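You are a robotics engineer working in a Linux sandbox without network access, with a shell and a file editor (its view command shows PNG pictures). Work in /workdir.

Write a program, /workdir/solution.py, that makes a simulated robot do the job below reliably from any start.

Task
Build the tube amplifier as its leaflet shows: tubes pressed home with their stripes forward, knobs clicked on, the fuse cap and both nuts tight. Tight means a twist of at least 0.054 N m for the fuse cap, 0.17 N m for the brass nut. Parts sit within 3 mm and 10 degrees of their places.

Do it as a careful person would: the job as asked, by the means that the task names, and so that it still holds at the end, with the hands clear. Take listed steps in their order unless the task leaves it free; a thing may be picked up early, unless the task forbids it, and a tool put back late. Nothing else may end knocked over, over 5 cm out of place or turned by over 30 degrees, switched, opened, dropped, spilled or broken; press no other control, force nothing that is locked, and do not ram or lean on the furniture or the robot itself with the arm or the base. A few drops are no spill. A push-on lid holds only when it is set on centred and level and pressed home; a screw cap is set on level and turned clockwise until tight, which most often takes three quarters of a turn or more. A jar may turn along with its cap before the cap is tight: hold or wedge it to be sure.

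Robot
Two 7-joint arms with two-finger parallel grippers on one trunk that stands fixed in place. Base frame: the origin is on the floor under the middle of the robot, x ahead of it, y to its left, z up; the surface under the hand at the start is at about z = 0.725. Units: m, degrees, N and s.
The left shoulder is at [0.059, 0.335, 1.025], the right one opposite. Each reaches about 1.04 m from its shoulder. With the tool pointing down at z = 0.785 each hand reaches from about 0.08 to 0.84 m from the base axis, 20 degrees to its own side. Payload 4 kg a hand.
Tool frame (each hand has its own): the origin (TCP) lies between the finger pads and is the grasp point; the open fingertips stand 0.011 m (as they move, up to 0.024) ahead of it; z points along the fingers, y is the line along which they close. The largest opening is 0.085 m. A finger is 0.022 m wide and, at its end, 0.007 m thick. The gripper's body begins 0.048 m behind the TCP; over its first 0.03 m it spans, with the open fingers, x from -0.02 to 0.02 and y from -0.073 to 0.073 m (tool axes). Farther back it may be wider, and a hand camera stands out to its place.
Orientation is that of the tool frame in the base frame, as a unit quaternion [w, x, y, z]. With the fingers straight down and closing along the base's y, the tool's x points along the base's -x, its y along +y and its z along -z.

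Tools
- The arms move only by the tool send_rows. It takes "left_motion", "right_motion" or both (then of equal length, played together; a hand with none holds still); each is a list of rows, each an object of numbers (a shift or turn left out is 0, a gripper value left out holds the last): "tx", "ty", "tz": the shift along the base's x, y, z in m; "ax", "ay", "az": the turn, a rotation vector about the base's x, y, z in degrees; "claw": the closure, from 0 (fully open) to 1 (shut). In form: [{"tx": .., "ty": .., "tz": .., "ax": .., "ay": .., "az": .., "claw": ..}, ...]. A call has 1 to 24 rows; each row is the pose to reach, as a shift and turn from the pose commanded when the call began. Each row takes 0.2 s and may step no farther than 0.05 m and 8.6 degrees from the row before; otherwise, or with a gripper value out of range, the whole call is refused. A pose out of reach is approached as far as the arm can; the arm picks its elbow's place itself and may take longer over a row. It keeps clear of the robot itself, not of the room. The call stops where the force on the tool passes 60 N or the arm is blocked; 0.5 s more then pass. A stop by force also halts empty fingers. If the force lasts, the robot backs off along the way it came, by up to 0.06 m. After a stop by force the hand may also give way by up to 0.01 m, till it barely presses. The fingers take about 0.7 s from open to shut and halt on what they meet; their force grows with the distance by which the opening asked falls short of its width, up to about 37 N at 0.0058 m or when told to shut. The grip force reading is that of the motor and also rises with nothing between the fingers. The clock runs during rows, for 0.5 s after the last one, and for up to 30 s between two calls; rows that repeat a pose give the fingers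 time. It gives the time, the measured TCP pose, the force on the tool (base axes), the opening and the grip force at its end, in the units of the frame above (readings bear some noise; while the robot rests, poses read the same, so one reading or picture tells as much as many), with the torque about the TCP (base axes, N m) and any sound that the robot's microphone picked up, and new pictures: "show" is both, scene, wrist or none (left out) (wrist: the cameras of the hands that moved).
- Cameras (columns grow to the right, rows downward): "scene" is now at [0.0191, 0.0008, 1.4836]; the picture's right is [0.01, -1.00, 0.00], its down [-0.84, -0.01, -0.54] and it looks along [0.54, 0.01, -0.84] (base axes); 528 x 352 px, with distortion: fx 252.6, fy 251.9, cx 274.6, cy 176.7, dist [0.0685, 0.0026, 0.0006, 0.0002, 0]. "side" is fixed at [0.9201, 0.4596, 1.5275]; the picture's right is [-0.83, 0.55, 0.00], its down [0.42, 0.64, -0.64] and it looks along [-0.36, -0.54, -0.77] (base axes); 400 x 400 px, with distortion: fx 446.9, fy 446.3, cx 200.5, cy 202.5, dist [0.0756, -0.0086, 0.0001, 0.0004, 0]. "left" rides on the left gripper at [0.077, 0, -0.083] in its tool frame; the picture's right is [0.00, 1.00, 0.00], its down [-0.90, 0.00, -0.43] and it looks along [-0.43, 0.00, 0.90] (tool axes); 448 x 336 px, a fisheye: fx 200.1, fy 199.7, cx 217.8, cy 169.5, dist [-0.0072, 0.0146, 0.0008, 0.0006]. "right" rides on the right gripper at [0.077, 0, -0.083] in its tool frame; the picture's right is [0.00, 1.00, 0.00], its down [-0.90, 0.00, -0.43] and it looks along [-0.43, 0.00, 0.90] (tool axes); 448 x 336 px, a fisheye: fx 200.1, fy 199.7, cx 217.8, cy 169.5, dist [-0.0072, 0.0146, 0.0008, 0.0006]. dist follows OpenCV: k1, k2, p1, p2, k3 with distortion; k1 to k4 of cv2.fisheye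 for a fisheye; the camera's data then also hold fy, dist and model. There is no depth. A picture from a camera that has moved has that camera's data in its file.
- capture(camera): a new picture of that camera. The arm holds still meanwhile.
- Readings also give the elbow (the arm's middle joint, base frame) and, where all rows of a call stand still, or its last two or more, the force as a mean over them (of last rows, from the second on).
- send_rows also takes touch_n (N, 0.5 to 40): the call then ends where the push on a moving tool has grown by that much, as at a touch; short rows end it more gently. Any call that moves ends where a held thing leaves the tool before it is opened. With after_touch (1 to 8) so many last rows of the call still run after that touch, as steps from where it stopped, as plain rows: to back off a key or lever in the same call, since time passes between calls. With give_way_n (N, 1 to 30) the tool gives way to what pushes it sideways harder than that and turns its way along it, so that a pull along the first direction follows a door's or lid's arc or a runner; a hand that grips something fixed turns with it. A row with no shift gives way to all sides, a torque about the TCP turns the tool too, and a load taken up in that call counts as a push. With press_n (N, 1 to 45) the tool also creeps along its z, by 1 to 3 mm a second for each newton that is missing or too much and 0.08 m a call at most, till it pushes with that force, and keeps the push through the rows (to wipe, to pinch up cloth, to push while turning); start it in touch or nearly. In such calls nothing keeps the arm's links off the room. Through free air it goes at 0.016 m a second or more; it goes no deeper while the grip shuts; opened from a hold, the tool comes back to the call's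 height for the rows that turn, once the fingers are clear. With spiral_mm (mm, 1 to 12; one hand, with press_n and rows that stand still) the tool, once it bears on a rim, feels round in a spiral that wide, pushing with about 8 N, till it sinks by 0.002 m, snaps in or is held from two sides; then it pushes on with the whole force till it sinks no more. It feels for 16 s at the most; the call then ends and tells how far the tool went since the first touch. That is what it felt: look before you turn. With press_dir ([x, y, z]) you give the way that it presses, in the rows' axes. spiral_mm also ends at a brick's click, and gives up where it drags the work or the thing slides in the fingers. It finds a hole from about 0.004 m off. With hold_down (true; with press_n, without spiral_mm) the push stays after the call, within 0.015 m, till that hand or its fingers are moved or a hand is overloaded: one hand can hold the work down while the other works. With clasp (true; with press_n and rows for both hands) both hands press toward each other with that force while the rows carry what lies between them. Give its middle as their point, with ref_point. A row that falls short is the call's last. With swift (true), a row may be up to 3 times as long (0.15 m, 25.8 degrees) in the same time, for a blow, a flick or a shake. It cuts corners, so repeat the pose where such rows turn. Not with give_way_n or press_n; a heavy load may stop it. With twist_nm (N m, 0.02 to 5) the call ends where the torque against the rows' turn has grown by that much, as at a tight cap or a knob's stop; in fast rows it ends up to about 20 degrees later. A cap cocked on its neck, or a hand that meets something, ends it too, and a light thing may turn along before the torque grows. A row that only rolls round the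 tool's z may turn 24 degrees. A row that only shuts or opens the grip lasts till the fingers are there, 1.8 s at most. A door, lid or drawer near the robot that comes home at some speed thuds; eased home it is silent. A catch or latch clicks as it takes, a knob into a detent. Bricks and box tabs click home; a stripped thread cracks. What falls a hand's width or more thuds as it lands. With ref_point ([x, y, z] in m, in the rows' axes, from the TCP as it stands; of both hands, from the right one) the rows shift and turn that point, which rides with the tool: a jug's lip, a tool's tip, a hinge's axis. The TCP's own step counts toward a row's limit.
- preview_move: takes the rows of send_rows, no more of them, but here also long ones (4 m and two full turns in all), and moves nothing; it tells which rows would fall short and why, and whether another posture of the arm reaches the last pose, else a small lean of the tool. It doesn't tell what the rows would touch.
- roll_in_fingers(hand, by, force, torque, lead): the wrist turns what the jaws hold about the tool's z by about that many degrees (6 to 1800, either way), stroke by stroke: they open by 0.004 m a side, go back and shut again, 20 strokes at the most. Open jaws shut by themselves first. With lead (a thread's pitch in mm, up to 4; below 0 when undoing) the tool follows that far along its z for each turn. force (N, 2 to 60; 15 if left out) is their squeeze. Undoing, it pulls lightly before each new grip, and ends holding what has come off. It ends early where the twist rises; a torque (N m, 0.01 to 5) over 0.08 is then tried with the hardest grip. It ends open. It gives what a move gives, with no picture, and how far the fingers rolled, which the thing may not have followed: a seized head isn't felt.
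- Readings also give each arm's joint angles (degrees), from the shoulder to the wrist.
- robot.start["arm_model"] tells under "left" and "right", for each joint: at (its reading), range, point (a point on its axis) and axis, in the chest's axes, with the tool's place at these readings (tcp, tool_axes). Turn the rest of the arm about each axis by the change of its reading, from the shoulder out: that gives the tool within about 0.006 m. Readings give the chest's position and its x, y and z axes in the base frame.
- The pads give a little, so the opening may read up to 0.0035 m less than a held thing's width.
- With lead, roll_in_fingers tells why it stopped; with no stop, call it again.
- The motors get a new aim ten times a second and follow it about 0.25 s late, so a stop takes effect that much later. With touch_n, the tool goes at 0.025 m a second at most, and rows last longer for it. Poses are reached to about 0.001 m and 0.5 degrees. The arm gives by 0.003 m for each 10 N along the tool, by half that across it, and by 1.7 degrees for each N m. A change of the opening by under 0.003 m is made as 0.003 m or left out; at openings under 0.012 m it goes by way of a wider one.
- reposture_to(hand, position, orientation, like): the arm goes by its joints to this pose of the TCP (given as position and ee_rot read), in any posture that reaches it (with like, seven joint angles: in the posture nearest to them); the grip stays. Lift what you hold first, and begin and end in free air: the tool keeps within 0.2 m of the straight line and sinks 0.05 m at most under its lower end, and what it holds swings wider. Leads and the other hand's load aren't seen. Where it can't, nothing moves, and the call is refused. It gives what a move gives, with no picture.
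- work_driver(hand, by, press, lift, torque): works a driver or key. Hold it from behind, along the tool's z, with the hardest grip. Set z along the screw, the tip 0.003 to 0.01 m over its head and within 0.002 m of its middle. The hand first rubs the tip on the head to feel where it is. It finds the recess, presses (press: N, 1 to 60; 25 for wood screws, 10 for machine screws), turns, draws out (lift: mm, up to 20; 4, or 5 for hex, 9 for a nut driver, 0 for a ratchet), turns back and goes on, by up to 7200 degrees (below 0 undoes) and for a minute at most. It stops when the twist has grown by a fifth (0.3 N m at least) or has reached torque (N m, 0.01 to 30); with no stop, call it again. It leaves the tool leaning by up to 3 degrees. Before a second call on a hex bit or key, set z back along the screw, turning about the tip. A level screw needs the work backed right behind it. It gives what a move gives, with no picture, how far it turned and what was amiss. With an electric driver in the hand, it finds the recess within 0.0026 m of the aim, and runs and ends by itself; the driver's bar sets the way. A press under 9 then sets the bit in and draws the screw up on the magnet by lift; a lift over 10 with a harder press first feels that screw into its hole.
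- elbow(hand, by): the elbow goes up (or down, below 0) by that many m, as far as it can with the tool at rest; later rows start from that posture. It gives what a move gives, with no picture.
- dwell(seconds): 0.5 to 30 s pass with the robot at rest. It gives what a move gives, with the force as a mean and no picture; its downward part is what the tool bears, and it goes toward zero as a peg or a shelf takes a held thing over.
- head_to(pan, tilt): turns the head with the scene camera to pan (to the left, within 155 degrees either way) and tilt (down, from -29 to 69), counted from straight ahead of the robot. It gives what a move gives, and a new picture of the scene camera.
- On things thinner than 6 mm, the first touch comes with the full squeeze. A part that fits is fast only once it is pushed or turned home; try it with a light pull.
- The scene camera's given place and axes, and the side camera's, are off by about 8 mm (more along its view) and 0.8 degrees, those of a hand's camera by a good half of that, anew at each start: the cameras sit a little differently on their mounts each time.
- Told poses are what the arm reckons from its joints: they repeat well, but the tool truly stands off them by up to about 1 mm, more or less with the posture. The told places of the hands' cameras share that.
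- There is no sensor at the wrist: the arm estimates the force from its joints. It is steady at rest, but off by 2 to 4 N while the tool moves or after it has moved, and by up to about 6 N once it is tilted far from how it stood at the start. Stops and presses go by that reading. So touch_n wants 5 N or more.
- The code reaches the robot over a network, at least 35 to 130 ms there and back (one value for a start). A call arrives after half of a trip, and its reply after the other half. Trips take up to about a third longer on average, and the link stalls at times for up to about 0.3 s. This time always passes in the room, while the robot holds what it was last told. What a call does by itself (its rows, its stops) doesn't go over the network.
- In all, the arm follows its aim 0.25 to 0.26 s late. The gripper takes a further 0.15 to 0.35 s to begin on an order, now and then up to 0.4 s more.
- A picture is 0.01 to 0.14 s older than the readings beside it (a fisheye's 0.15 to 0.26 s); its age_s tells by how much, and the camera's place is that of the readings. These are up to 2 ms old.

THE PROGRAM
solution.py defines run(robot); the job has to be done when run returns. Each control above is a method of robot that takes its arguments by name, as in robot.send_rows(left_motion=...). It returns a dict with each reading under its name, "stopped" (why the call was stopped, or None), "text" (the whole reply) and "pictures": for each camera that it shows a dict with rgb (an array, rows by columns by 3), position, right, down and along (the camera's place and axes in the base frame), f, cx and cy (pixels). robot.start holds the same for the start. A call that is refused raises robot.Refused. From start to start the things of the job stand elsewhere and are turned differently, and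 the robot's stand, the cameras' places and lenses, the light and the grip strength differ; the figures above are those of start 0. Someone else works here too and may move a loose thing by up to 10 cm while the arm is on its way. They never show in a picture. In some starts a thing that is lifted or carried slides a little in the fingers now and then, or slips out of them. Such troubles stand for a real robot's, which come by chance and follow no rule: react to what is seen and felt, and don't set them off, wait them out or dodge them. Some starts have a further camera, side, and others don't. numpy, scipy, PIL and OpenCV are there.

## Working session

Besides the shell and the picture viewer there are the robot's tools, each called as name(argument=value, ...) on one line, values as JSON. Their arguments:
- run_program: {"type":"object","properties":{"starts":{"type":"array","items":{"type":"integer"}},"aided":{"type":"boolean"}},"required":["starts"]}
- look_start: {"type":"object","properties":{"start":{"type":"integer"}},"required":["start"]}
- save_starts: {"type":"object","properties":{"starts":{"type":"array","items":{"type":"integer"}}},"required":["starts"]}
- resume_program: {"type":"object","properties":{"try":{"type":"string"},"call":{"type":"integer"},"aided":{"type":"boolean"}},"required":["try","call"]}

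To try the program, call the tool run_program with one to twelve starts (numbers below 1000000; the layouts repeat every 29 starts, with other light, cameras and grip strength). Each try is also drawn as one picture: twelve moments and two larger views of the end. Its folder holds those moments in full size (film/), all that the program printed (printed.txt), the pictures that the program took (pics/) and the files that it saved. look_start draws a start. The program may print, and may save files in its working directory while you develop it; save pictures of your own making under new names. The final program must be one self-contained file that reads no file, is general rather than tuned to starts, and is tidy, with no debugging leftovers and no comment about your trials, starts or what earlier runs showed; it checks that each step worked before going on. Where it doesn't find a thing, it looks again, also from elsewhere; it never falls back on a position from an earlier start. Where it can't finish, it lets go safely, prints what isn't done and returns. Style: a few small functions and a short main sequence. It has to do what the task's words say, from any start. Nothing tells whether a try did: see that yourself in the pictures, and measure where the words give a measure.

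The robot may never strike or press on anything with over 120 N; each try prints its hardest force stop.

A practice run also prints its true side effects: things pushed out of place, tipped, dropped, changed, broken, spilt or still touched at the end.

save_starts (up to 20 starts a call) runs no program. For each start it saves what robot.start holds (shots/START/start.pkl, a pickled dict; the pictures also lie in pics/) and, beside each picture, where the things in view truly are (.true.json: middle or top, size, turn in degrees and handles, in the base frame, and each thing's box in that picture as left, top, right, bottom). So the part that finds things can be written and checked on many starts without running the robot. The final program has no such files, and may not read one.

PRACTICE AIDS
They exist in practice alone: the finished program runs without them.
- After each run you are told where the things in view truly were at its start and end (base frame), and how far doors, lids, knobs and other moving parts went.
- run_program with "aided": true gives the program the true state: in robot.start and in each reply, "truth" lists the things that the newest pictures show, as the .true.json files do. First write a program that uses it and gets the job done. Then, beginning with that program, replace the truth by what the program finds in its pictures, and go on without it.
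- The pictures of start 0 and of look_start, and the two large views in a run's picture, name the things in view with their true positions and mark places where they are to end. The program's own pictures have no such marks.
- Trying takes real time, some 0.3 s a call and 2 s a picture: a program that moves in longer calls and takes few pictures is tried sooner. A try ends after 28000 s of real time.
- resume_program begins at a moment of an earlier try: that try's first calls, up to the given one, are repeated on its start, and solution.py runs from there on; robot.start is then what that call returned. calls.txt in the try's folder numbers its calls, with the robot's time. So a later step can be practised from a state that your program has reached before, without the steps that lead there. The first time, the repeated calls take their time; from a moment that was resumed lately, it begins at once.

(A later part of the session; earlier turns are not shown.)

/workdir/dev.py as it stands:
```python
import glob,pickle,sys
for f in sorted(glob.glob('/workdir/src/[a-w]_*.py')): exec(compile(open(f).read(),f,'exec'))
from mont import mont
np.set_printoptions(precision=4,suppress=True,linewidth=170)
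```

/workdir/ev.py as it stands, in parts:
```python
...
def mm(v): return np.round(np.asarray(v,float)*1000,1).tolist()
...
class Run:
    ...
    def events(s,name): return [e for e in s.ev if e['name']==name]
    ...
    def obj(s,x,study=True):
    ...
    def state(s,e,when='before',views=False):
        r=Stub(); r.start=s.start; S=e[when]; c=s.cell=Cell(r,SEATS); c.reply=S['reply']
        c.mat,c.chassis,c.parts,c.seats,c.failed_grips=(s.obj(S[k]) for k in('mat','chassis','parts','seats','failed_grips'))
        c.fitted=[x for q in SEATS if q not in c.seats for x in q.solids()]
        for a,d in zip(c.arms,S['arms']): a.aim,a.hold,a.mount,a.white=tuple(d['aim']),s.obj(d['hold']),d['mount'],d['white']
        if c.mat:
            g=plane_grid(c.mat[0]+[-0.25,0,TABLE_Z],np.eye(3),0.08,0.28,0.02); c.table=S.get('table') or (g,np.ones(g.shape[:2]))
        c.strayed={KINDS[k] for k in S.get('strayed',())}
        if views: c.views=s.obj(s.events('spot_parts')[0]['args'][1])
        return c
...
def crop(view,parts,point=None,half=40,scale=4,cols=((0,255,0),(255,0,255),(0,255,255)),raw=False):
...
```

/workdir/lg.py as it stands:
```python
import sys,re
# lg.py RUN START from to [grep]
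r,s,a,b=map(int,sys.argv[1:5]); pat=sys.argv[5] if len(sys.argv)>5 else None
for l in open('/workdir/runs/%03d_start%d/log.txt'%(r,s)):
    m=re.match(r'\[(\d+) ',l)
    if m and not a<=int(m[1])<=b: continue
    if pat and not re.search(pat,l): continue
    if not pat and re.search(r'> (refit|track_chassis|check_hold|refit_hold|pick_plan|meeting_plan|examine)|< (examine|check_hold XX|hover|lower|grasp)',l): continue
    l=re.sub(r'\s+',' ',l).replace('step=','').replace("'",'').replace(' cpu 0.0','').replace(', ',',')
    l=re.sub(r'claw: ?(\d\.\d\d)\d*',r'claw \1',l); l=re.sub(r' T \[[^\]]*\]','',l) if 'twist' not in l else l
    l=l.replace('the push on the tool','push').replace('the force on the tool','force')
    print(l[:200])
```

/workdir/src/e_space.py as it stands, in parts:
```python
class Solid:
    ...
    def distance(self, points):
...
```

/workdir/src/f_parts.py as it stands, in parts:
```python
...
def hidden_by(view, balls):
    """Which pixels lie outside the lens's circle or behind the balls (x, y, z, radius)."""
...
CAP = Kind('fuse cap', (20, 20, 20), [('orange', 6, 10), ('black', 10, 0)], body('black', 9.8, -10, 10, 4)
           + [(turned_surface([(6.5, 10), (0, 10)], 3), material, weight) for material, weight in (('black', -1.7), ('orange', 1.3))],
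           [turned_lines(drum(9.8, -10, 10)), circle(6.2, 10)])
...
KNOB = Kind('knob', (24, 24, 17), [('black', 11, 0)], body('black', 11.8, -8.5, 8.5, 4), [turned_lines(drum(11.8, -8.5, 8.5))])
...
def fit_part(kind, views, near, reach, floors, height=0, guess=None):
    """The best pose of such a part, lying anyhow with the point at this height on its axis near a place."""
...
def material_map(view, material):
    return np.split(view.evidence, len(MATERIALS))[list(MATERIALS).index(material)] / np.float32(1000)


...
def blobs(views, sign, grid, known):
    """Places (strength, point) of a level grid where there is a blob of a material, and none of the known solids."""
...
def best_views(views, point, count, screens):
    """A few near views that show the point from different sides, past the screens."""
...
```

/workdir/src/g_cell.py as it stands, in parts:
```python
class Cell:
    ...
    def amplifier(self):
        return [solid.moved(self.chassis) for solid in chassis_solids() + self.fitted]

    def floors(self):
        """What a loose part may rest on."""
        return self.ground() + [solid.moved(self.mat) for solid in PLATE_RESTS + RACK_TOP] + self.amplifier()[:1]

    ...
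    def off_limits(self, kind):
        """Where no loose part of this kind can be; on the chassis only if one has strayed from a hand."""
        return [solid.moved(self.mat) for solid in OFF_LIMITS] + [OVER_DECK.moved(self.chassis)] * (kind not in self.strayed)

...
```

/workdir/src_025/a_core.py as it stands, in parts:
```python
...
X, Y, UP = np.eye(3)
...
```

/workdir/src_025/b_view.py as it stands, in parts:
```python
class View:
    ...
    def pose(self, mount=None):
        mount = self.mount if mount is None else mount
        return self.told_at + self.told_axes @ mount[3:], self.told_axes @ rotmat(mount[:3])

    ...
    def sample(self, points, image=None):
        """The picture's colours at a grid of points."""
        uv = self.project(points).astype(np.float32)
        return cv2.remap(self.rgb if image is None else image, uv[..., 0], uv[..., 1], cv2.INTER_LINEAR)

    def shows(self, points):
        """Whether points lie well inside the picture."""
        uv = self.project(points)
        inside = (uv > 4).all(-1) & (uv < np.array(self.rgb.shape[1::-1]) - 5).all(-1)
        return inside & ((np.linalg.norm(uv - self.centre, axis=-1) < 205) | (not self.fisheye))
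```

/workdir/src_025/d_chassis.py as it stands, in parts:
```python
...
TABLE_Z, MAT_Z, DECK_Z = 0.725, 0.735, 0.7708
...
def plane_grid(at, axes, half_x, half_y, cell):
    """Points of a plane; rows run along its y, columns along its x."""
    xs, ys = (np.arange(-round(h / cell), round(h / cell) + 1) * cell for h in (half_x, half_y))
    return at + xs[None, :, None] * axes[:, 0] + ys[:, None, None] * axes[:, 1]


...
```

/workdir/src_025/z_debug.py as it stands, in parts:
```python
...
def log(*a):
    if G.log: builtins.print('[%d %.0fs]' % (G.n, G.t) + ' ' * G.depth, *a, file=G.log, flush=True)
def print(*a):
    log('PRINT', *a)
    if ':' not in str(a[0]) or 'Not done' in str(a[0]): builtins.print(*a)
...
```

View /workdir/runs/026_start33/film.png

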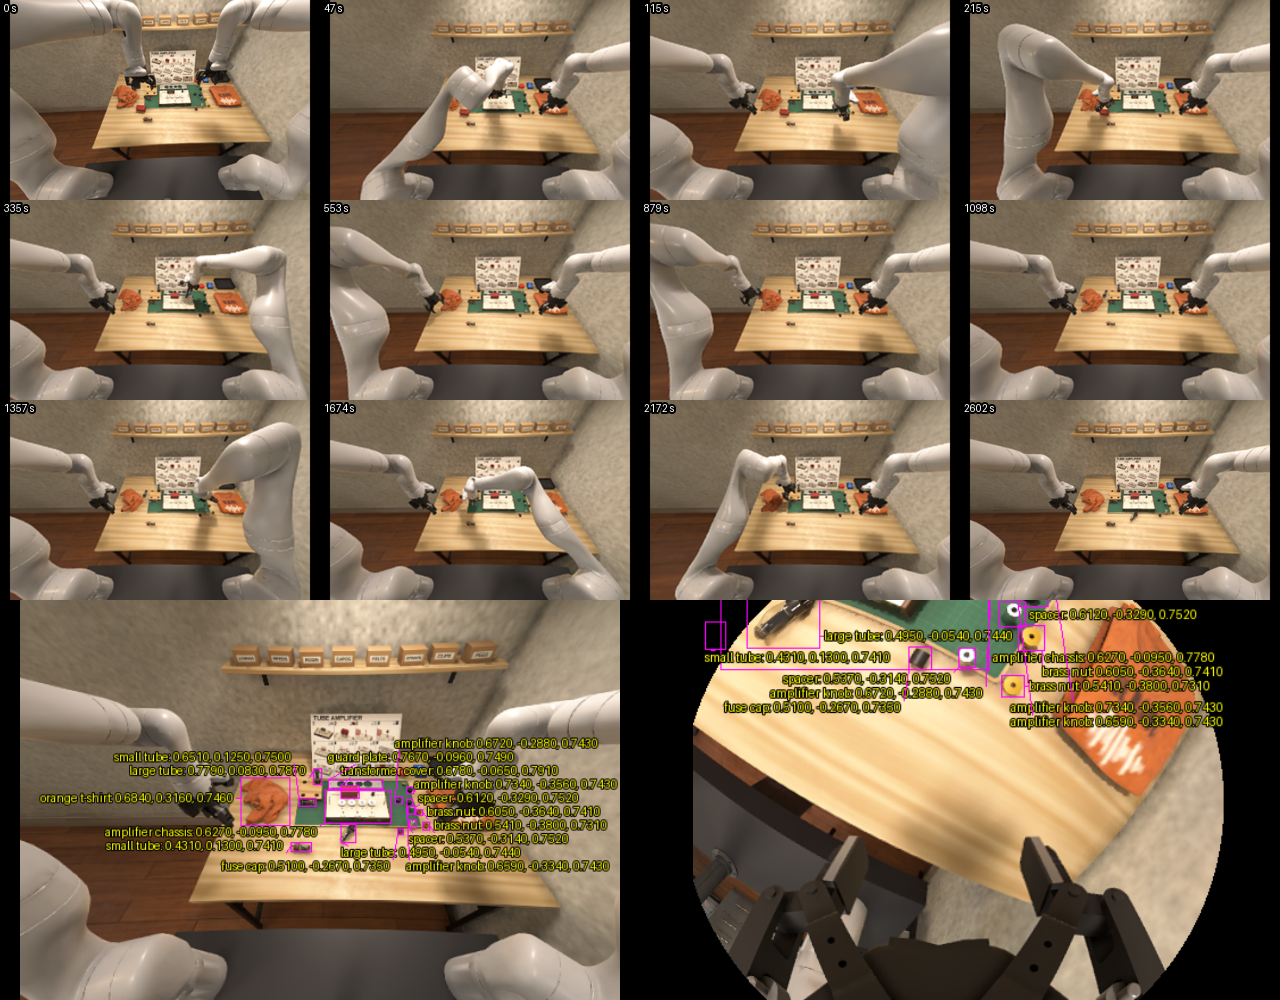

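```bash
cd /workdir && grep "< take_stock\|< calibrate" runs/026_start33/log.txt | cut -c1-1500; cat > t22.py <<'EOF'
from ev import *
r=Run(26,33); e=r.events('spot_parts')[0]; c=r.state(e,views=True); V=c.views
P=np.array([0.51,-0.267,0.735])
near=best_views(V,P,5,[])
rows=[]
for v in near:
    print(v.id, np.linalg.norm(v.pose()[0]-P).round(3), v.white, v.sample(P[None,None])[0,0])
    a=crop(v,[],P,40,3)
    w=copy(v); w.rgb=np.repeat((material_map(v,'black')[...,None]+1)*127,3,2); b=crop(w,[],P,40,3)
    rows.append(np.vstack([a,b]))
Image.fromarray(np.hstack(rows)).save('o.png')
grid=np.float32(plane_grid(np.r_[c.mat[0][:2],0.739],np.eye(3),0.33,0.45,0.003))
for sign in CAP.signs:
    bl=sorted(blobs(V,sign,grid,c.amplifier()+c.off_limits(CAP)),key=lambda b:-b[0]); print(sign,[(round(float(s),2),mm(p[:2])) for s,p in bl[:12]])
for k in (CAP,KNOB):
    p=fit_part(k,near[:3],P,0.01,c.floors(),0); print(k.name,p.merit,mm(p.at),p.tilt)
EOF
python t22.py
```

```text
[55 105s] < calibrate (v13 v17 v23 v26 v30 v34 v37 v42) cpu 15.3 ('chassis err [-0.4, -0.3, -0.3] yaw -90.6/-90.0 tilt 0.1/0', [array([-0.0005, -0.0034, -0.0052, -0.0001, -0.0007, -0.0019]), array([ 0.0032,  0.0084,  0.0008,  0.0042,  0.0036, -0.0055])], [array([254.5635, 254.5859, 254.23  ], dtype=float32), array([251.6484, 245.1895, 236.5723], dtype=float32)])
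[99 183s] < take_stock  cpu 98.2 ([673.0, -96.5, 0.0], np.float64(2.000621890372531e-12), None, ['<spacer [535.8, -315.1, 751.4] tilt 1 m 1.16>', '<guard plate [768.0, -96.5, 749.5] tilt 0 m 0.80>', '<cover [529.6, 186.4, 748.7] tilt 100 m 0.79>', '<spacer [610.5, -329.1, 751.5] tilt 0 m 1.12>', '<nut [539.7, -380.1, 731.3] tilt 2 m 0.99>', '<nut [604.3, -364.1, 740.8] tilt 5 m 0.91>', '<small tube [431.2, 129.9, 740.5] tilt 93 m 0.54>', '<knob [658.6, -335.1, 742.5] tilt 1 m 0.84>', '<small tube [639.9, 141.4, 750.6] tilt 94 m 0.48>', '<knob [670.8, -289.0, 743.2] tilt 2 m 0.80>', '<fuse [778.0, -336.5, 751.0] tilt 0 m 0.80>', '<knob [732.9, -356.3, 743.6] tilt 1 m 0.78>', '<spacer [428.2, 117.4, 737.9] tilt 73 m 0.59>', '<spacer [840.4, -5.2, 740.2] tilt 4 m 0.45>'])
(50, 'right') 0.254 [251.6484 245.1895 236.5723] [89.6797 79.9492 74.4062]
(59, 'right') 0.271 [251.6484 245.1895 236.5723] [155.0312 135.4375 126.2188]
(63, 'right') 0.316 [251.6484 245.1895 236.5723] [80.5156 67.0781 59.8906]
(34, 'right') 0.307 [251.6484 245.1895 236.5723] [89.1152 76.3652 68.584 ]
(46, 'right') 0.351 [251.6484 245.1895 236.5723] [82.2656 68.4922 62.6719]
('orange', 6, 10) [(0.8, [529.0, -534.5]), (0.67, [445.0, 146.5]), (0.66, [565.0, 353.5]), (0.64, [754.0, -453.5]), (0.62, [592.0, -519.5]), (0.61, [586.0, 266.5]), (0.59, [673.0, 230.5]), (0.57, [730.0, -438.5]), (0.53, [562.0, 302.5]), (0.43, [556.0, 212.5]), (0.39, [694.0, 245.5]), (0.36, [778.0, 353.5])]
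('black', 10, 0) [(0.78, [658.0, -336.5]), (0.74, [670.0, -288.5]), (0.73, [775.0, 275.5]), (0.73, [733.0, -354.5]), (0.43, [511.0, -264.5]), (0.41, [430.0, 122.5]), (0.41, [646.0, 161.5]), (0.22, [727.0, 263.5]), (0.21, [463.0, -207.5]), (0.21, [571.0, 281.5]), (0.2, [550.0, 296.5]), (0.18, [784.0, -123.5])]
fuse cap 0.6969131837809639 [509.8, -267.2, 734.1] 96.53386563188953
knob 0.5486887697990446 [509.0, -268.4, 735.7] 88.48582458000486
```

View /workdir/o.png

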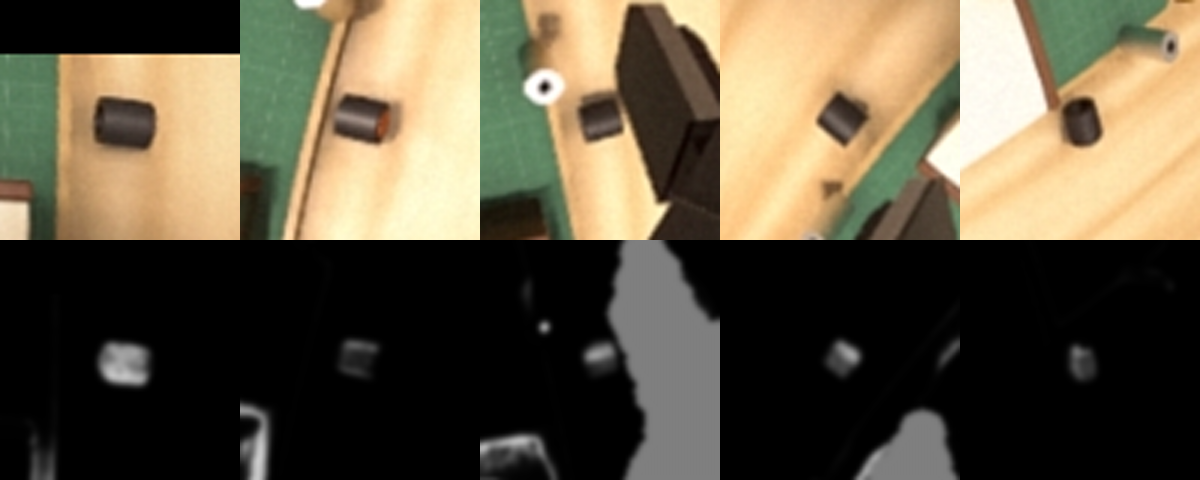

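```bash
cd /workdir && ls -d runs/0*_start* | wc -l; du -sh runs; df -h . | tail -1; cat > t23.py <<'EOF'
from ev import *
from multiprocessing import Pool
def job(d):
    try:
        r=Run('/workdir/'+d); e=r.events('spot_parts')[0]; c=r.state(e); V=r.obj(e['args'][1],False)
    except Exception as x: return []
    out=[]
    G=plane_grid(c.mat[0]+UP*MAT_Z,c.mat[1],0.125,0.255,0.01); G=G[c.amplifier()[0].distance(G)>0.03][None]
    W=plane_grid(c.mat[0]+[-0.25,0,TABLE_Z],c.mat[1],0.08,0.3,0.01); W=W[c.amplifier()[0].distance(W)>0.03][None]
    for arm in c.arms:
        vs=[v for v in V if v.id[1]==arm.name]
        def med(P,test):
            C=np.concatenate([v.sample(P)[v.shows(P)&(v.sample(P,np.float32(~hidden_by(v,v.balls)))>0.9)] for v in vs]); C=C[test(C)]
            return np.median(C,0)
        deck=np.concatenate([v.sample(P)[v.shows(P)] for v in vs for P in [c.chassis[0]+np.array([[[x,y,0] for x in (-0.1,-0.09,0.09,0.1) for y in (-0.05,-0.03,0.03)]])@c.chassis[1].T]])
        out.append((d[5:],arm.name,arm.white,med(G,lambda C:C[:,1]>1.15*C[:,0]),med(W,lambda C:C[:,0]>C[:,2]*1.1),np.median([np.median(v.rgb[300:330,190:245].reshape(-1,3),0) for v in vs],0),(deck>250).mean(0)))
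    return out
if __name__=='__main__':
    with Pool(2) as P: R=sum(P.map(job,[d for d in sorted(glob.glob('runs/02[0-6]_start*')) if os.path.exists(d+'/events.pkl')]),[])
    pickle.dump(R,open('whites.pkl','wb'))
    f=lambda c:np.array([np.log((c[0]+4)/(c[1]+4)),np.log((c[2]+4)/(c[1]+4)),np.log(c[1]+4)])
    seen=set()
    for d,a,w,m,wood,fin,sat in sorted(R,key=lambda r:r[2].max()):
        if (d[4:],a) in seen: continue
        seen.add((d[4:],a)); print(d,a[0],w.round().astype(int),'mat',(f(m)-f(w)).round(2),'wood',(f(wood)-f(w)).round(2),int(wood[0]),'fin',(f(fin)-f(w)).round(2))
EOF
python t23.py
```

```text
86
3.3G	runs
/dev/vda        252G  4.9G   77G   7% /
025_start52 r [147 137 114] mat [-0.51 -0.1  -0.86] wood [ 0.12 -0.18 -0.16] 141 fin [ 0.01  0.05 -1.53]
024_start34 l [151 138 113] mat [-0.51 -0.11 -1.01] wood [ 0.11 -0.18 -0.16] 143 fin [-0.02  0.06 -1.62]
025_start52 l [154 144 124] mat [-0.5  -0.12 -0.92] wood [ 0.12 -0.2  -0.22] 138 fin [ 0.01  0.05 -1.7 ]
022_start8 r [156 138 111] mat [-0.5  -0.11 -0.89] wood [ 0.11 -0.19 -0.17] 146 fin [-0.02  0.06 -1.61]
026_start30 r [157 151 134] mat [-0.49 -0.1  -0.88] wood [ 0.11 -0.2  -0.1 ] 157 fin [ 0.06 -0.05 -1.7 ]
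023_start0 r [158 148 123] mat [-0.5  -0.13 -1.01] wood [ 0.09 -0.19 -0.18] 145 fin [-0.01  0.07 -1.73]
024_start34 r [159 145 121] mat [-0.5  -0.12 -1.03] wood [ 0.11 -0.18 -0.18] 147 fin [ 0.01  0.   -1.65]
024_start40 r [166 155 124] mat [-0.5  -0.11 -0.98] wood [ 0.11 -0.19 -0.21] 150 fin [-0.02  0.06 -1.73]
024_start40 l [168 147 115] mat [-0.48 -0.11 -0.96] wood [ 0.11 -0.19 -0.18] 156 fin [-0.02  0.04 -1.62]
024_start55 r [173 172 154] mat [-0.48 -0.1  -0.88] wood [ 0.1  -0.18 -0.12] 169 fin [ 0.04 -0.03 -1.79]
026_start54 r [174 160 132] mat [-0.5  -0.11 -0.92] wood [ 0.1  -0.19 -0.26] 148 fin [ 0.01 -0.01 -1.73]
026_start30 l [176 160 138] mat [-0.48 -0.11 -0.92] wood [ 0.1  -0.21 -0.16] 165 fin [ 0.03  0.   -1.67]
026_start54 l [176 162 136] mat [-0.5  -0.12 -0.86] wood [ 0.12 -0.2  -0.2 ] 162 fin [ 0.05 -0.05 -1.35]
024_start31 l [177 162 140] mat [-0.46 -0.1  -0.88] wood [ 0.12 -0.22 -0.21] 161 fin [ 0.13 -0.1  -1.78]
021_start16 l [177 165 138] mat [-0.45 -0.1  -0.93] wood [ 0.12 -0.21 -0.22] 158 fin [ 0.02  0.01 -1.62]
022_start16 r [180 170 143] mat [-0.45 -0.11 -0.91] wood [ 0.11 -0.2  -0.21] 162 fin [ 0.16 -0.2  -1.21]
025_start48 r [184 158 125] mat [-0.5  -0.15 -0.93] wood [ 0.12 -0.21 -0.26] 158 fin [-0.02  0.04 -1.72]
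024_start29 r [185 158 125] mat [-0.47 -0.12 -1.  ] wood [ 0.11 -0.19 -0.19] 171 fin [-0.    0.07 -1.62]
024_start49 r [187 164 138] mat [-0.5  -0.12 -0.88] wood [ 0.11 -0.2  -0.27] 159 fin [ 0.02 -0.02 -1.66]
025_start48 l [187 161 128] mat [-0.49 -0.13 -0.9 ] wood [ 0.11 -0.2  -0.22] 166 fin [-0.02  0.06 -1.61]
022_start21 l [189 174 147] mat [-0.45 -0.09 -0.77] wood [ 0.12 -0.2  -0.2 ] 172 fin [ 0.07  0.01 -1.87]
023_start0 l [190 177 148] mat [-0.45 -0.12 -1.01] wood [ 0.1  -0.19 -0.19] 173 fin [ 0.01  0.08 -1.7 ]
022_start8 l [190 166 130] mat [-0.48 -0.12 -0.9 ] wood [ 0.11 -0.19 -0.19] 175 fin [ 0.01  0.07 -1.64]
024_start38 r [193 179 154] mat [-0.5  -0.11 -0.88] wood [ 0.11 -0.21 -0.25] 167 fin [ 0.   -0.04 -1.73]
026_start46 l [193 173 143] mat [-0.48 -0.11 -0.75] wood [ 0.11 -0.21 -0.17] 180 fin [ 0.06  0.01 -1.88]
024_start38 l [197 181 158] mat [-0.5  -0.12 -0.86] wood [ 0.11 -0.22 -0.28] 165 fin [ 0.02  0.01 -1.7 ]
024_start29 l [199 173 141] mat [-0.47 -0.13 -0.95] wood [ 0.11 -0.2  -0.16] 188 fin [-0.01  0.1  -1.45]
023_start25 r [200 186 156] mat [-0.48 -0.1  -0.83] wood [ 0.1  -0.18 -0.25] 171 fin [ 0.06 -0.02 -1.88]
026_start46 r [200 183 152] mat [-0.47 -0.12 -0.81] wood [ 0.12 -0.22 -0.19] 185 fin [ 0.08 -0.03 -1.88]
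026_start57 r [200 193 175] mat [-0.48 -0.09 -0.79] wood [ 0.11 -0.2  -0.13] 196 fin [ 0.06 -0.09 -1.86]
024_start31 r [201 179 150] mat [-0.46 -0.09 -0.85] wood [ 0.1  -0.2  -0.22] 177 fin [ 0.05 -0.04 -1.86]
024_start41 l [202 186 162] mat [-0.44 -0.11 -0.83] wood [ 0.12 -0.21 -0.28] 173 fin [ 0.11 -0.14 -2.11]
023_start18 l [202 185 158] mat [-0.46 -0.1  -0.85] wood [ 0.11 -0.2  -0.2 ] 186 fin [ 0.18 -0.13 -0.88]
026_start50 r [204 189 158] mat [-0.48 -0.11 -0.83] wood [ 0.1  -0.19 -0.24] 176 fin [ 0.05 -0.05 -1.86]
026_start39 r [205 182 156] mat [-0.48 -0.12 -0.96] wood [ 0.1  -0.19 -0.18] 189 fin [ 0.19 -0.11 -0.89]
024_start49 l [205 188 160] mat [-0.48 -0.12 -0.89] wood [ 0.11 -0.2  -0.24] 180 fin [ 0.03  0.04 -1.57]
024_start55 l [206 188 162] mat [-0.46 -0.11 -0.9 ] wood [ 0.1  -0.19 -0.16] 193 fin [ 0.09 -0.06 -1.7 ]
025_start43 l [206 186 151] mat [-0.48 -0.12 -0.93] wood [ 0.1  -0.21 -0.2 ] 187 fin [-0.    0.04 -1.56]
024_start36 l [207 190 159] mat [-0.47 -0.13 -0.77] wood [ 0.13 -0.2  -0.24] 183 fin [ 0.06  0.03 -1.76]
022_start7 r [208 201 175] mat [-0.51 -0.12 -0.85] wood [ 0.09 -0.19 -0.23] 181 fin [-0.03  0.07 -1.74]
025_start42 r [210 196 165] mat [-0.48 -0.12 -0.85] wood [ 0.11 -0.21 -0.23] 185 fin [ 0.05 -0.06 -1.85]
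026_start39 l [211 189 162] mat [-0.47 -0.13 -0.99] wood [ 0.11 -0.2  -0.23] 187 fin [ 0.04  0.01 -1.54]
025_start43 r [214 189 148] mat [-0.48 -0.12 -0.97] wood [ 0.1  -0.19 -0.29] 176 fin [-0.01  0.03 -1.77]
023_start25 l [215 181 143] mat [-0.47 -0.11 -0.81] wood [ 0.11 -0.19 -0.24] 189 fin [ 0.02 -0.12 -1.18]
022_start28 r [215 209 191] mat [-0.46 -0.11 -0.87] wood [ 0.13 -0.2  -0.18] 204 fin [-0.07 -0.04 -1.48]
021_start19 l [217 209 184] mat [-0.48 -0.12 -0.79] wood [ 0.12 -0.2  -0.2 ] 199 fin [ 0.02  0.03 -1.58]
025_start35 l [217 193 165] mat [-0.46 -0.11 -0.8 ] wood [ 0.11 -0.2  -0.2 ] 198 fin [ 0.07 -0.03 -1.9 ]
024_start36 r [218 208 177] mat [-0.46 -0.14 -0.84] wood [ 0.13 -0.21 -0.27] 189 fin [ 0.07 -0.04 -1.91]
026_start44 r [219 201 170] mat [-0.42 -0.09 -0.83] wood [ 0.12 -0.19 -0.17] 207 fin [ 0.08 -0.1  -1.9 ]
025_start35 r [219 195 163] mat [-0.47 -0.12 -0.87] wood [ 0.1  -0.2  -0.27] 185 fin [ 0.03 -0.06 -1.84]
024_start32 l [221 198 169] mat [-0.48 -0.12 -0.88] wood [ 0.11 -0.19 -0.24] 194 fin [ 0.19 -0.09 -1.01]
024_start41 r [222 208 183] mat [-0.44 -0.1  -0.81] wood [ 0.11 -0.19 -0.25] 193 fin [ 0.08 -0.07 -1.85]
025_start57 l [222 207 181] mat [-0.46 -0.1  -0.81] wood [ 0.11 -0.2  -0.23] 196 fin [ 0.11 -0.07 -1.95]
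024_start32 r [225 194 159] mat [-0.49 -0.11 -0.85] wood [ 0.11 -0.19 -0.19] 206 fin [-0.    0.04 -1.46]
022_start7 l [227 212 180] mat [-0.48 -0.13 -0.85] wood [ 0.13 -0.21 -0.24] 201 fin [ 0.01  0.03 -1.7 ]
022_start28 l [227 213 190] mat [-0.46 -0.1  -0.8 ] wood [ 0.12 -0.18 -0.16] 217 fin [ 0.02  0.04 -1.64]
022_start20 l [228 206 179] mat [-0.44 -0.11 -0.79] wood [ 0.12 -0.21 -0.23] 202 fin [ 0.31 -0.22 -0.91]
025_start37 l [228 212 181] mat [-0.43 -0.12 -0.82] wood [ 0.14 -0.2  -0.27] 199 fin [ 0.06 -0.03 -1.81]
026_start53 l [230 203 169] mat [-0.42 -0.11 -0.88] wood [ 0.12 -0.18 -0.19] 215 fin [ 0.09 -0.02 -1.84]
023_start3 l [230 230 216] mat [-0.43 -0.12 -0.78] wood [ 0.13 -0.2  -0.21] 211 fin [ 0.08 -0.05 -1.87]
025_start56 l [231 215 194] mat [-0.39 -0.15 -0.8 ] wood [ 0.14 -0.22 -0.21] 214 fin [ 0.14 -0.13 -1.81]
026_start53 r [232 216 184] mat [-0.43 -0.1  -0.93] wood [ 0.12 -0.18 -0.24] 205 fin [ 0.1  -0.09 -1.87]
026_start44 l [232 213 184] mat [-0.43 -0.11 -0.89] wood [ 0.12 -0.19 -0.21] 210 fin [ 0.12 -0.11 -1.95]
022_start23 r [233 212 177] mat [-0.46 -0.1  -0.72] wood [ 0.11 -0.19 -0.15] 225 fin [ 0.04 -0.06 -1.81]
023_start13 l [233 224 194] mat [-0.43 -0.1  -0.81] wood [ 0.13 -0.19 -0.21] 214 fin [ 0.11 -0.23 -1.08]
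022_start20 r [233 210 176] mat [-0.44 -0.1  -0.86] wood [ 0.12 -0.21 -0.31] 191 fin [ 0.07 -0.14 -1.97]
022_start23 l [234 213 179] mat [-0.44 -0.13 -0.78] wood [ 0.13 -0.2  -0.21] 214 fin [ 0.08 -0.06 -1.95]
022_start13 r [234 221 189] mat [-0.43 -0.1  -0.79] wood [ 0.11 -0.18 -0.22] 209 fin [ 0.09 -0.08 -1.87]
025_start70 l [235 235 226] mat [-0.38 -0.19 -0.66] wood [ 0.15 -0.26 -0.14] 236 fin [ 0.16 -0.15 -1.79]
025_start50 l [236 210 169] mat [-0.46 -0.1  -0.84] wood [ 0.12 -0.19 -0.27] 201 fin [ 0.07 -0.03 -1.82]
025_start42 l [236 215 177] mat [-0.46 -0.11 -0.87] wood [ 0.11 -0.2  -0.28] 198 fin [ 0.06 -0.05 -1.89]
023_start5 l [237 227 197] mat [-0.39 -0.12 -0.83] wood [ 0.13 -0.2  -0.21] 218 fin [ 0.1  -0.03 -1.87]
026_start51 l [238 223 183] mat [-0.44 -0.09 -0.88] wood [ 0.12 -0.17 -0.19] 220 fin [ 0.13 -0.01 -1.74]
026_start70 r [240 239 221] mat [-0.37 -0.17 -0.71] wood [ 0.15 -0.23 -0.18] 232 fin [ 0.13 -0.12 -1.66]
026_start51 r [241 225 184] mat [-0.45 -0.1  -0.88] wood [ 0.12 -0.16 -0.22] 218 fin [-0.14 -0.11 -0.89]
021_start19 r [242 222 192] mat [-0.47 -0.1  -0.84] wood [ 0.12 -0.2  -0.28] 204 fin [ 0.03  0.01 -1.73]
024_start45 r [243 225 195] mat [-0.45 -0.11 -0.9 ] wood [ 0.11 -0.18 -0.18] 226 fin [ 0.03  0.01 -1.71]
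023_start18 r [243 217 184] mat [-0.45 -0.1  -0.88] wood [ 0.11 -0.19 -0.23] 215 fin [ 0.08 -0.02 -1.9 ]
025_start37 r [248 225 190] mat [-0.42 -0.12 -0.78] wood [ 0.14 -0.2  -0.25] 222 fin [ 0.12 -0.08 -2.01]
026_start33 r [252 245 237] mat [-0.33 -0.25 -0.65] wood [ 0.14 -0.29 -0.15] 250 fin [ 0.18 -0.2  -1.83]
023_start5 r [252 239 202] mat [-0.4  -0.12 -0.82] wood [ 0.13 -0.2  -0.19] 237 fin [ 0.11 -0.08 -1.87]
023_start3 r [253 244 221] mat [-0.43 -0.12 -0.86] wood [ 0.12 -0.21 -0.23] 227 fin [ 0.04 -0.13 -1.82]
024_start45 l [253 233 195] mat [-0.43 -0.11 -0.9 ] wood [ 0.12 -0.18 -0.22] 229 fin [ 0.03  0.03 -1.6 ]
022_start21 r [254 254 238] mat [-0.38 -0.15 -0.73] wood [ 0.14 -0.26 -0.14] 253 fin [ 0.12 -0.1  -1.68]
026_start33 l [255 255 254] mat [-0.36 -0.26 -0.6 ] wood [ 0.06 -0.3  -0.06] 254 fin [ 0.08 -0.1  -1.37]
026_start56 r [255 249 226] mat [-0.38 -0.15 -0.83] wood [ 0.15 -0.21 -0.2 ] 243 fin [ 0.11 -0.14 -1.91]
```

```bash
cd /workdir && python lg.py 26 56 95 245 | cut -c1-230 | grep -v "track_chassis\|> spot_parts\|> refit\|> survey\|> grasp\|> insert\|> hover\|> lower" | head -70; echo; python lg.py 26 54 95 185 | cut -c1-230 | grep -v "track_chassis\|> spot_parts\|> refit\|> survey\|> insert\|> hover\|> lower" | head -40
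```

```text
[99 210s] < refit <cover [532.6,219.7,752.6] tilt 0 m 1.05> cpu 2.1 err [-0.4,0.7,-2.4] tilt 0/0 yaw -65/-66.0 
[99 210s] < pick_plan (left <hold cover top lean 0 at [0.0,0.0,20.3]> ([0.532,0.22,0.773] z[0.01,0.0,-1.0]) 0.062 False) cpu 1.3 
[104 222s] . l {touch_n: 6} [533.0,219.8,772.5] F [-0.8,0.5,-0.4] w 0.0624 
[107 227s] . l {} (foot,[-201.2,-55.1,80.3]) F [-1.0,-1.4,-1.5] w 0.0173 row 4 (left hand): the held thing left the tool; the commanded pose is now the measured on 
[107 227s] ! hover Trouble(the cover slipped out of the fingers) 
[107 227s] ! insert Trouble(the cover slipped out of the fingers) 
[107 227s] PRINT cover: the cover slipped out of the fingers 
[107 227s] > recover (small tube large tube) 
[108 229s] < recover 
[120 246s] < refit <cover [552.8,188.1,770.5] tilt 92 m 0.01> cpu 2.1 err [107.8,2.1,25.5] tilt 92/180 yaw -170/-72.0 
[120 246s] < spot_parts cpu 4.9 
[130 271s] < refit <cover [443.8,186.6,741.7] tilt 1 m 0.72> cpu 2.0 err [-1.2,0.6,-3.3] tilt 1/180 yaw -71/-72.0 
[130 271s] < pick_plan (left <hold cover top lean 0 at [0.0,0.0,20.3]> ([0.444,0.187,0.762] z[-0.02,-0.01,-1.0]) 0.062 False) cpu 1.4 
[135 284s] . l {touch_n: 6} [443.6,187.2,761.5] F [0.1,0.1,-1.2] w 0.0624 
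[142 294s] . l {touch_n: 6} (foot,[-30.1,55.0,31.6]) F [-0.9,-1.0,-1.5] w 0.0419 row 5 (left hand): force changed by as much as was asked; the commanded po 
[143 312s] . l {press_n: 9,spiral_mm: 3} (foot,[-26.2,55.5,31.3]) F [0.2,0.6,3.6] w 0.0419 
[144 313s] . l {touch_n: 6} (foot,[-25.8,54.1,31.1]) F [-1.9,-1.0,-2.0] w 0.0419 row 3 (left hand): force changed by as much as was asked; the commanded po 
[145 330s] . l {press_n: 9,spiral_mm: 4} (foot,[-26.8,54.2,31.1]) F [-4.1,0.0,7.0] w 0.0419 
[147 332s] . l {touch_n: 6} (foot,[-27.7,53.9,31.1]) F [-2.2,-0.6,-0.1] w 0.0419 row 3 (left hand): force changed by as much as was asked; the commanded po 
[148 349s] . l {press_n: 9,spiral_mm: 5} (foot,[-32.4,57.1,30.7]) F [-2.0,-0.6,6.0] w 0.0419 
[150 351s] . l {touch_n: 6} (foot,[-33.3,56.9,31.0]) F [0.1,-0.9,-0.1] w 0.0419 row 3 (left hand): force changed by as much as was asked; the commanded po 
[151 368s] . l {press_n: 9,spiral_mm: 6} (foot,[-39.3,58.4,31.0]) F [-3.1,0.9,5.6] w 0.0419 
[152 369s] ! lower Trouble(the cover does not go on to its place) 
[152 369s] ! insert Trouble(the cover does not go on to its place) 
[152 369s] PRINT cover: the cover does not go on to its place 
[152 369s] > recover (small tube large tube) 
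[153 371s] > put_down left 
[156 378s] . l {touch_n: 6} (foot,[41.9,-219.4,-48.5]) F [-0.5,0.7,2.3] w 0.0419 
[158 381s] < put_down cpu 0.6 
[158 381s] < recover cpu 0.6 
[169 404s] < refit <cover [388.1,-38.2,741.7] tilt 4 m 0.76> cpu 1.9 err [-275.9,-69.2,-101.3] tilt 4/178 yaw -160/-90.0 
[169 404s] < pick_plan (left <hold cover top lean 0 at [0.0,0.0,20.3]> ([0.389,-0.039,0.762] z[-0.03,0.06,-1.0]) 0.062 False) cpu 1.4 
[175 421s] . l {touch_n: 6} [388.8,-40.0,761.7] F [-0.5,0.0,-1.1] w 0.0621 
[183 438s] . l {touch_n: 6} (foot,[-29.6,55.1,30.8]) F [-0.5,0.4,-1.8] w 0.0419 row 4 (left hand): force changed by as much as was asked; the commanded po 
[184 455s] . l {press_n: 9,spiral_mm: 3} (foot,[-29.7,58.8,30.6]) F [-0.9,1.7,6.0] w 0.0419 
[186 457s] . l {touch_n: 6} (foot,[-29.1,57.3,30.7]) F [-1.0,0.7,-0.6] w 0.0419 row 3 (left hand): force changed by as much as was asked; the commanded po 
[187 474s] . l {press_n: 9,spiral_mm: 4} (foot,[-29.3,57.4,30.7]) F [-0.3,0.5,5.5] w 0.0419 
[189 476s] . l {touch_n: 6} (foot,[-30.4,57.1,30.5]) F [0.7,0.4,-1.4] w 0.0419 row 3 (left hand): force changed by as much as was asked; the commanded po 
[190 494s] . l {press_n: 9,spiral_mm: 5} (foot,[-33.3,52.9,30.5]) F [-1.3,-3.6,5.3] w 0.0419 
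[192 496s] . l {touch_n: 6} (foot,[-35.2,52.5,30.7]) F [-0.6,-0.8,-1.5] w 0.0419 row 3 (left hand): force changed by as much as was asked; the commanded po 
[193 513s] . l {press_n: 9,spiral_mm: 6} (foot,[-37.1,46.6,30.7]) F [-0.5,-4.5,5.2] w 0.0419 
[194 513s] ! lower Trouble(the cover does not go on to its place) 
[194 513s] ! insert Trouble(the cover does not go on to its place) 
[194 513s] PRINT cover: the cover does not go on to its place 
[194 513s] > recover () 
[195 515s] > put_down left 
[199 524s] . l {touch_n: 6} (foot,[40.8,-220.2,-49.0]) F [0.6,-1.2,-1.5] w 0.0419 
[201 526s] < put_down cpu 0.7 
[201 526s] < recover cpu 0.7 
[213 550s] < refit <cover [388.5,-37.9,741.2] tilt 2 m 0.79> cpu 1.8 err [0.5,1.1,-3.8] tilt 2/180 yaw -160/20.0 
[213 550s] < pick_plan (left <hold cover top lean 0 at [0.0,0.0,20.3]> ([0.389,-0.039,0.761] z[-0.01,0.03,-1.0]) 0.062 False) cpu 1.4 
[219 567s] . l {touch_n: 6} [388.6,-38.6,761.6] F [0.8,1.1,-0.8] w 0.0621 
[227 584s] . l {touch_n: 6} (foot,[-29.4,55.5,30.4]) F [-1.2,-0.2,0.0] w 0.0419 row 5 (left hand): force changed by as much as was asked; the commanded po 
[228 601s] . l {press_n: 9,spiral_mm: 3} (foot,[-29.7,59.2,30.4]) F [-1.2,1.9,6.4] w 0.0419 
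[230 603s] . l {touch_n: 6} (foot,[-28.7,57.9,30.3]) F [-0.1,0.2,-0.7] w 0.0419 row 3 (left hand): force changed by as much as was asked; the commanded po 
[231 621s] . l {press_n: 9,spiral_mm: 4} (foot,[-28.1,56.7,30.3]) F [-3.3,-3.6,6.2] w 0.0419 
[233 623s] . l {touch_n: 6} (foot,[-31.3,57.0,30.4]) F [-1.9,-1.2,-0.9] w 0.0419 row 3 (left hand): force changed by as much as was asked; the commanded po 
[234 640s] . l {press_n: 9,spiral_mm: 5} (foot,[-33.1,52.1,30.3]) F [-1.5,-3.9,6.2] w 0.0419 
[236 642s] . l {touch_n: 6} (foot,[-36.7,52.2,30.3]) F [-1.0,-1.1,-1.0] w 0.0419 row 3 (left hand): force changed by as much as was asked; the commanded po 
[237 659s] . l {press_n: 9,spiral_mm: 6} (foot,[-36.3,45.6,30.2]) F [-0.9,-3.3,7.8] w 0.0419 
[238 660s] ! lower Trouble(the cover does not go on to its place) 
[238 660s] ! insert Trouble(the cover does not go on to its place) 
[238 660s] PRINT cover: the cover does not go on to its place 
[238 660s] > recover (small tube large tube) 
[239 662s] > put_down left 
[242 669s] . l {touch_n: 6} (foot,[39.9,-219.7,-49.1]) F [0.2,-1.0,0.4] w 0.0419 
[244 672s] < put_down cpu 0.4 
[244 672s] < recover cpu 0.4 

[98 204s] < refit <cover [540.5,255.7,753.6] tilt 1 m 1.00> cpu 2.2 err [-0.5,0.7,-1.4] tilt 1/0 yaw 157/-23.0 
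[98 204s] < pick_plan (left <hold cover top lean 0 at [0.0,0.0,20.3]> ([0.54,0.256,0.774] z[0.01,0.0,-1.0]) 0.062 False) cpu 2.4 
[98 204s] > grasp left <cover [540.5,255.7,753.6] tilt 1 m 1.00> <hold cover top lean 0 at [0.0,0.0,20.3]> ([0.54,0.256,0.774] z[0.01,0.0,-1.0]) 0.062 cover 
[103 218s] . l {touch_n: 6} [540.5,255.9,773.8] F [0.4,1.8,0.6] w 0.0624 
[106 223s] . l {} (foot,[-68.6,196.6,109.6]) F [0.3,2.4,0.4] w 0.0 row 6 (left hand): the held thing left the tool; the commanded pose is now the measured on 
[106 223s] ! hover Trouble(the cover slipped out of the fingers) 
[106 223s] ! insert Trouble(the cover slipped out of the fingers) 
[106 223s] PRINT cover: the cover slipped out of the fingers 
[106 223s] > recover (small tube large tube) 
[106 223s] < recover 
[117 241s] < refit <cover [544.4,198.8,778.9] tilt 49 m 0.30> cpu 2.1 err [9.4,-31.2,22.9] tilt 49/90 yaw 78/-13.0 
[117 241s] < spot_parts cpu 2.5 
[127 261s] < refit <cover [534.0,229.6,755.0] tilt 2 m 0.87> cpu 1.9 err [-1.0,-0.4,-1.0] tilt 2/90 yaw -12/-13.0 
[127 261s] < pick_plan (left <hold cover long lean -10 at [0.0,0.0,6.8]> ([0.534,0.231,0.762] z[-0.04,-0.21,-0.98]) 0.085 True) cpu 15.8 
[127 261s] > grasp left <cover [534.0,229.6,755.0] tilt 2 m 0.87> <hold cover long lean -10 at [0.0,0.0,6.8]> ([0.534,0.231,0.762] z[-0.04,-0.21,-0.98]) 0.085 cover 
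[132 290s] . l {touch_n: 6} [534.1,230.9,761.8] F [-0.9,0.9,0.6] w 0.0852 
[134 293s] > put_down left 
[136 300s] . l {touch_n: 6} (foot,[-215.4,167.3,-38.0]) F [0.8,1.7,1.6] w 0.074 row 9 (left hand): force changed by as much as was asked; the commanded po 
[138 302s] < put_down cpu 0.4 
[138 302s] > recover (small tube large tube) 
[139 304s] < recover 
[149 322s] < refit <cover [407.0,222.8,743.5] tilt 91 m 0.92> cpu 1.7 err [-1.0,0.8,-2.5] tilt 91/90 yaw 70/-110.0 
[149 322s] < pick_plan (right <hold cover long lean -40 at [0.0,0.0,6.8]> ([0.402,0.225,0.748] z[0.73,-0.26,-0.63]) 0.085 True) cpu 13.9 
[149 322s] > grasp right <cover [407.0,222.8,743.5] tilt 91 m 0.92> <hold cover long lean -40 at [0.0,0.0,6.8]> ([0.402,0.225,0.748] z[0.73,-0.26,-0.63]) 0.085 cover 
[158 358s] ! grasp Trouble(the right hand did not get to [0.364 0.238 0.781]) 
[158 358s] PRINT cover: the right hand did not get to [0.364 0.238 0.781] 
[158 358s] > recover (small tube large tube) 
[159 360s] < recover 
[171 384s] < refit <cover [407.0,222.7,743.4] tilt 91 m 0.95> cpu 1.8 err [-1.0,0.7,-2.6] tilt 91/90 yaw 70/-110.0 
[171 384s] < pick_plan (right <hold cover long lean -40 at [0.0,0.0,6.8]> ([0.402,0.224,0.748] z[0.73,-0.26,-0.63]) 0.085 True) cpu 13.8 
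[171 384s] > grasp right <cover [407.0,222.7,743.4] tilt 91 m 0.95> <hold cover long lean -40 at [0.0,0.0,6.8]> ([0.402,0.224,0.748] z[0.73,-0.26,-0.63]) 0.085 cover 
[180 421s] ! grasp Trouble(the right hand did not get to [0.364 0.238 0.781]) 
[180 421s] PRINT cover: the right hand did not get to [0.364 0.238 0.781] 
[180 421s] > recover () 
[181 422s] < recover 
```

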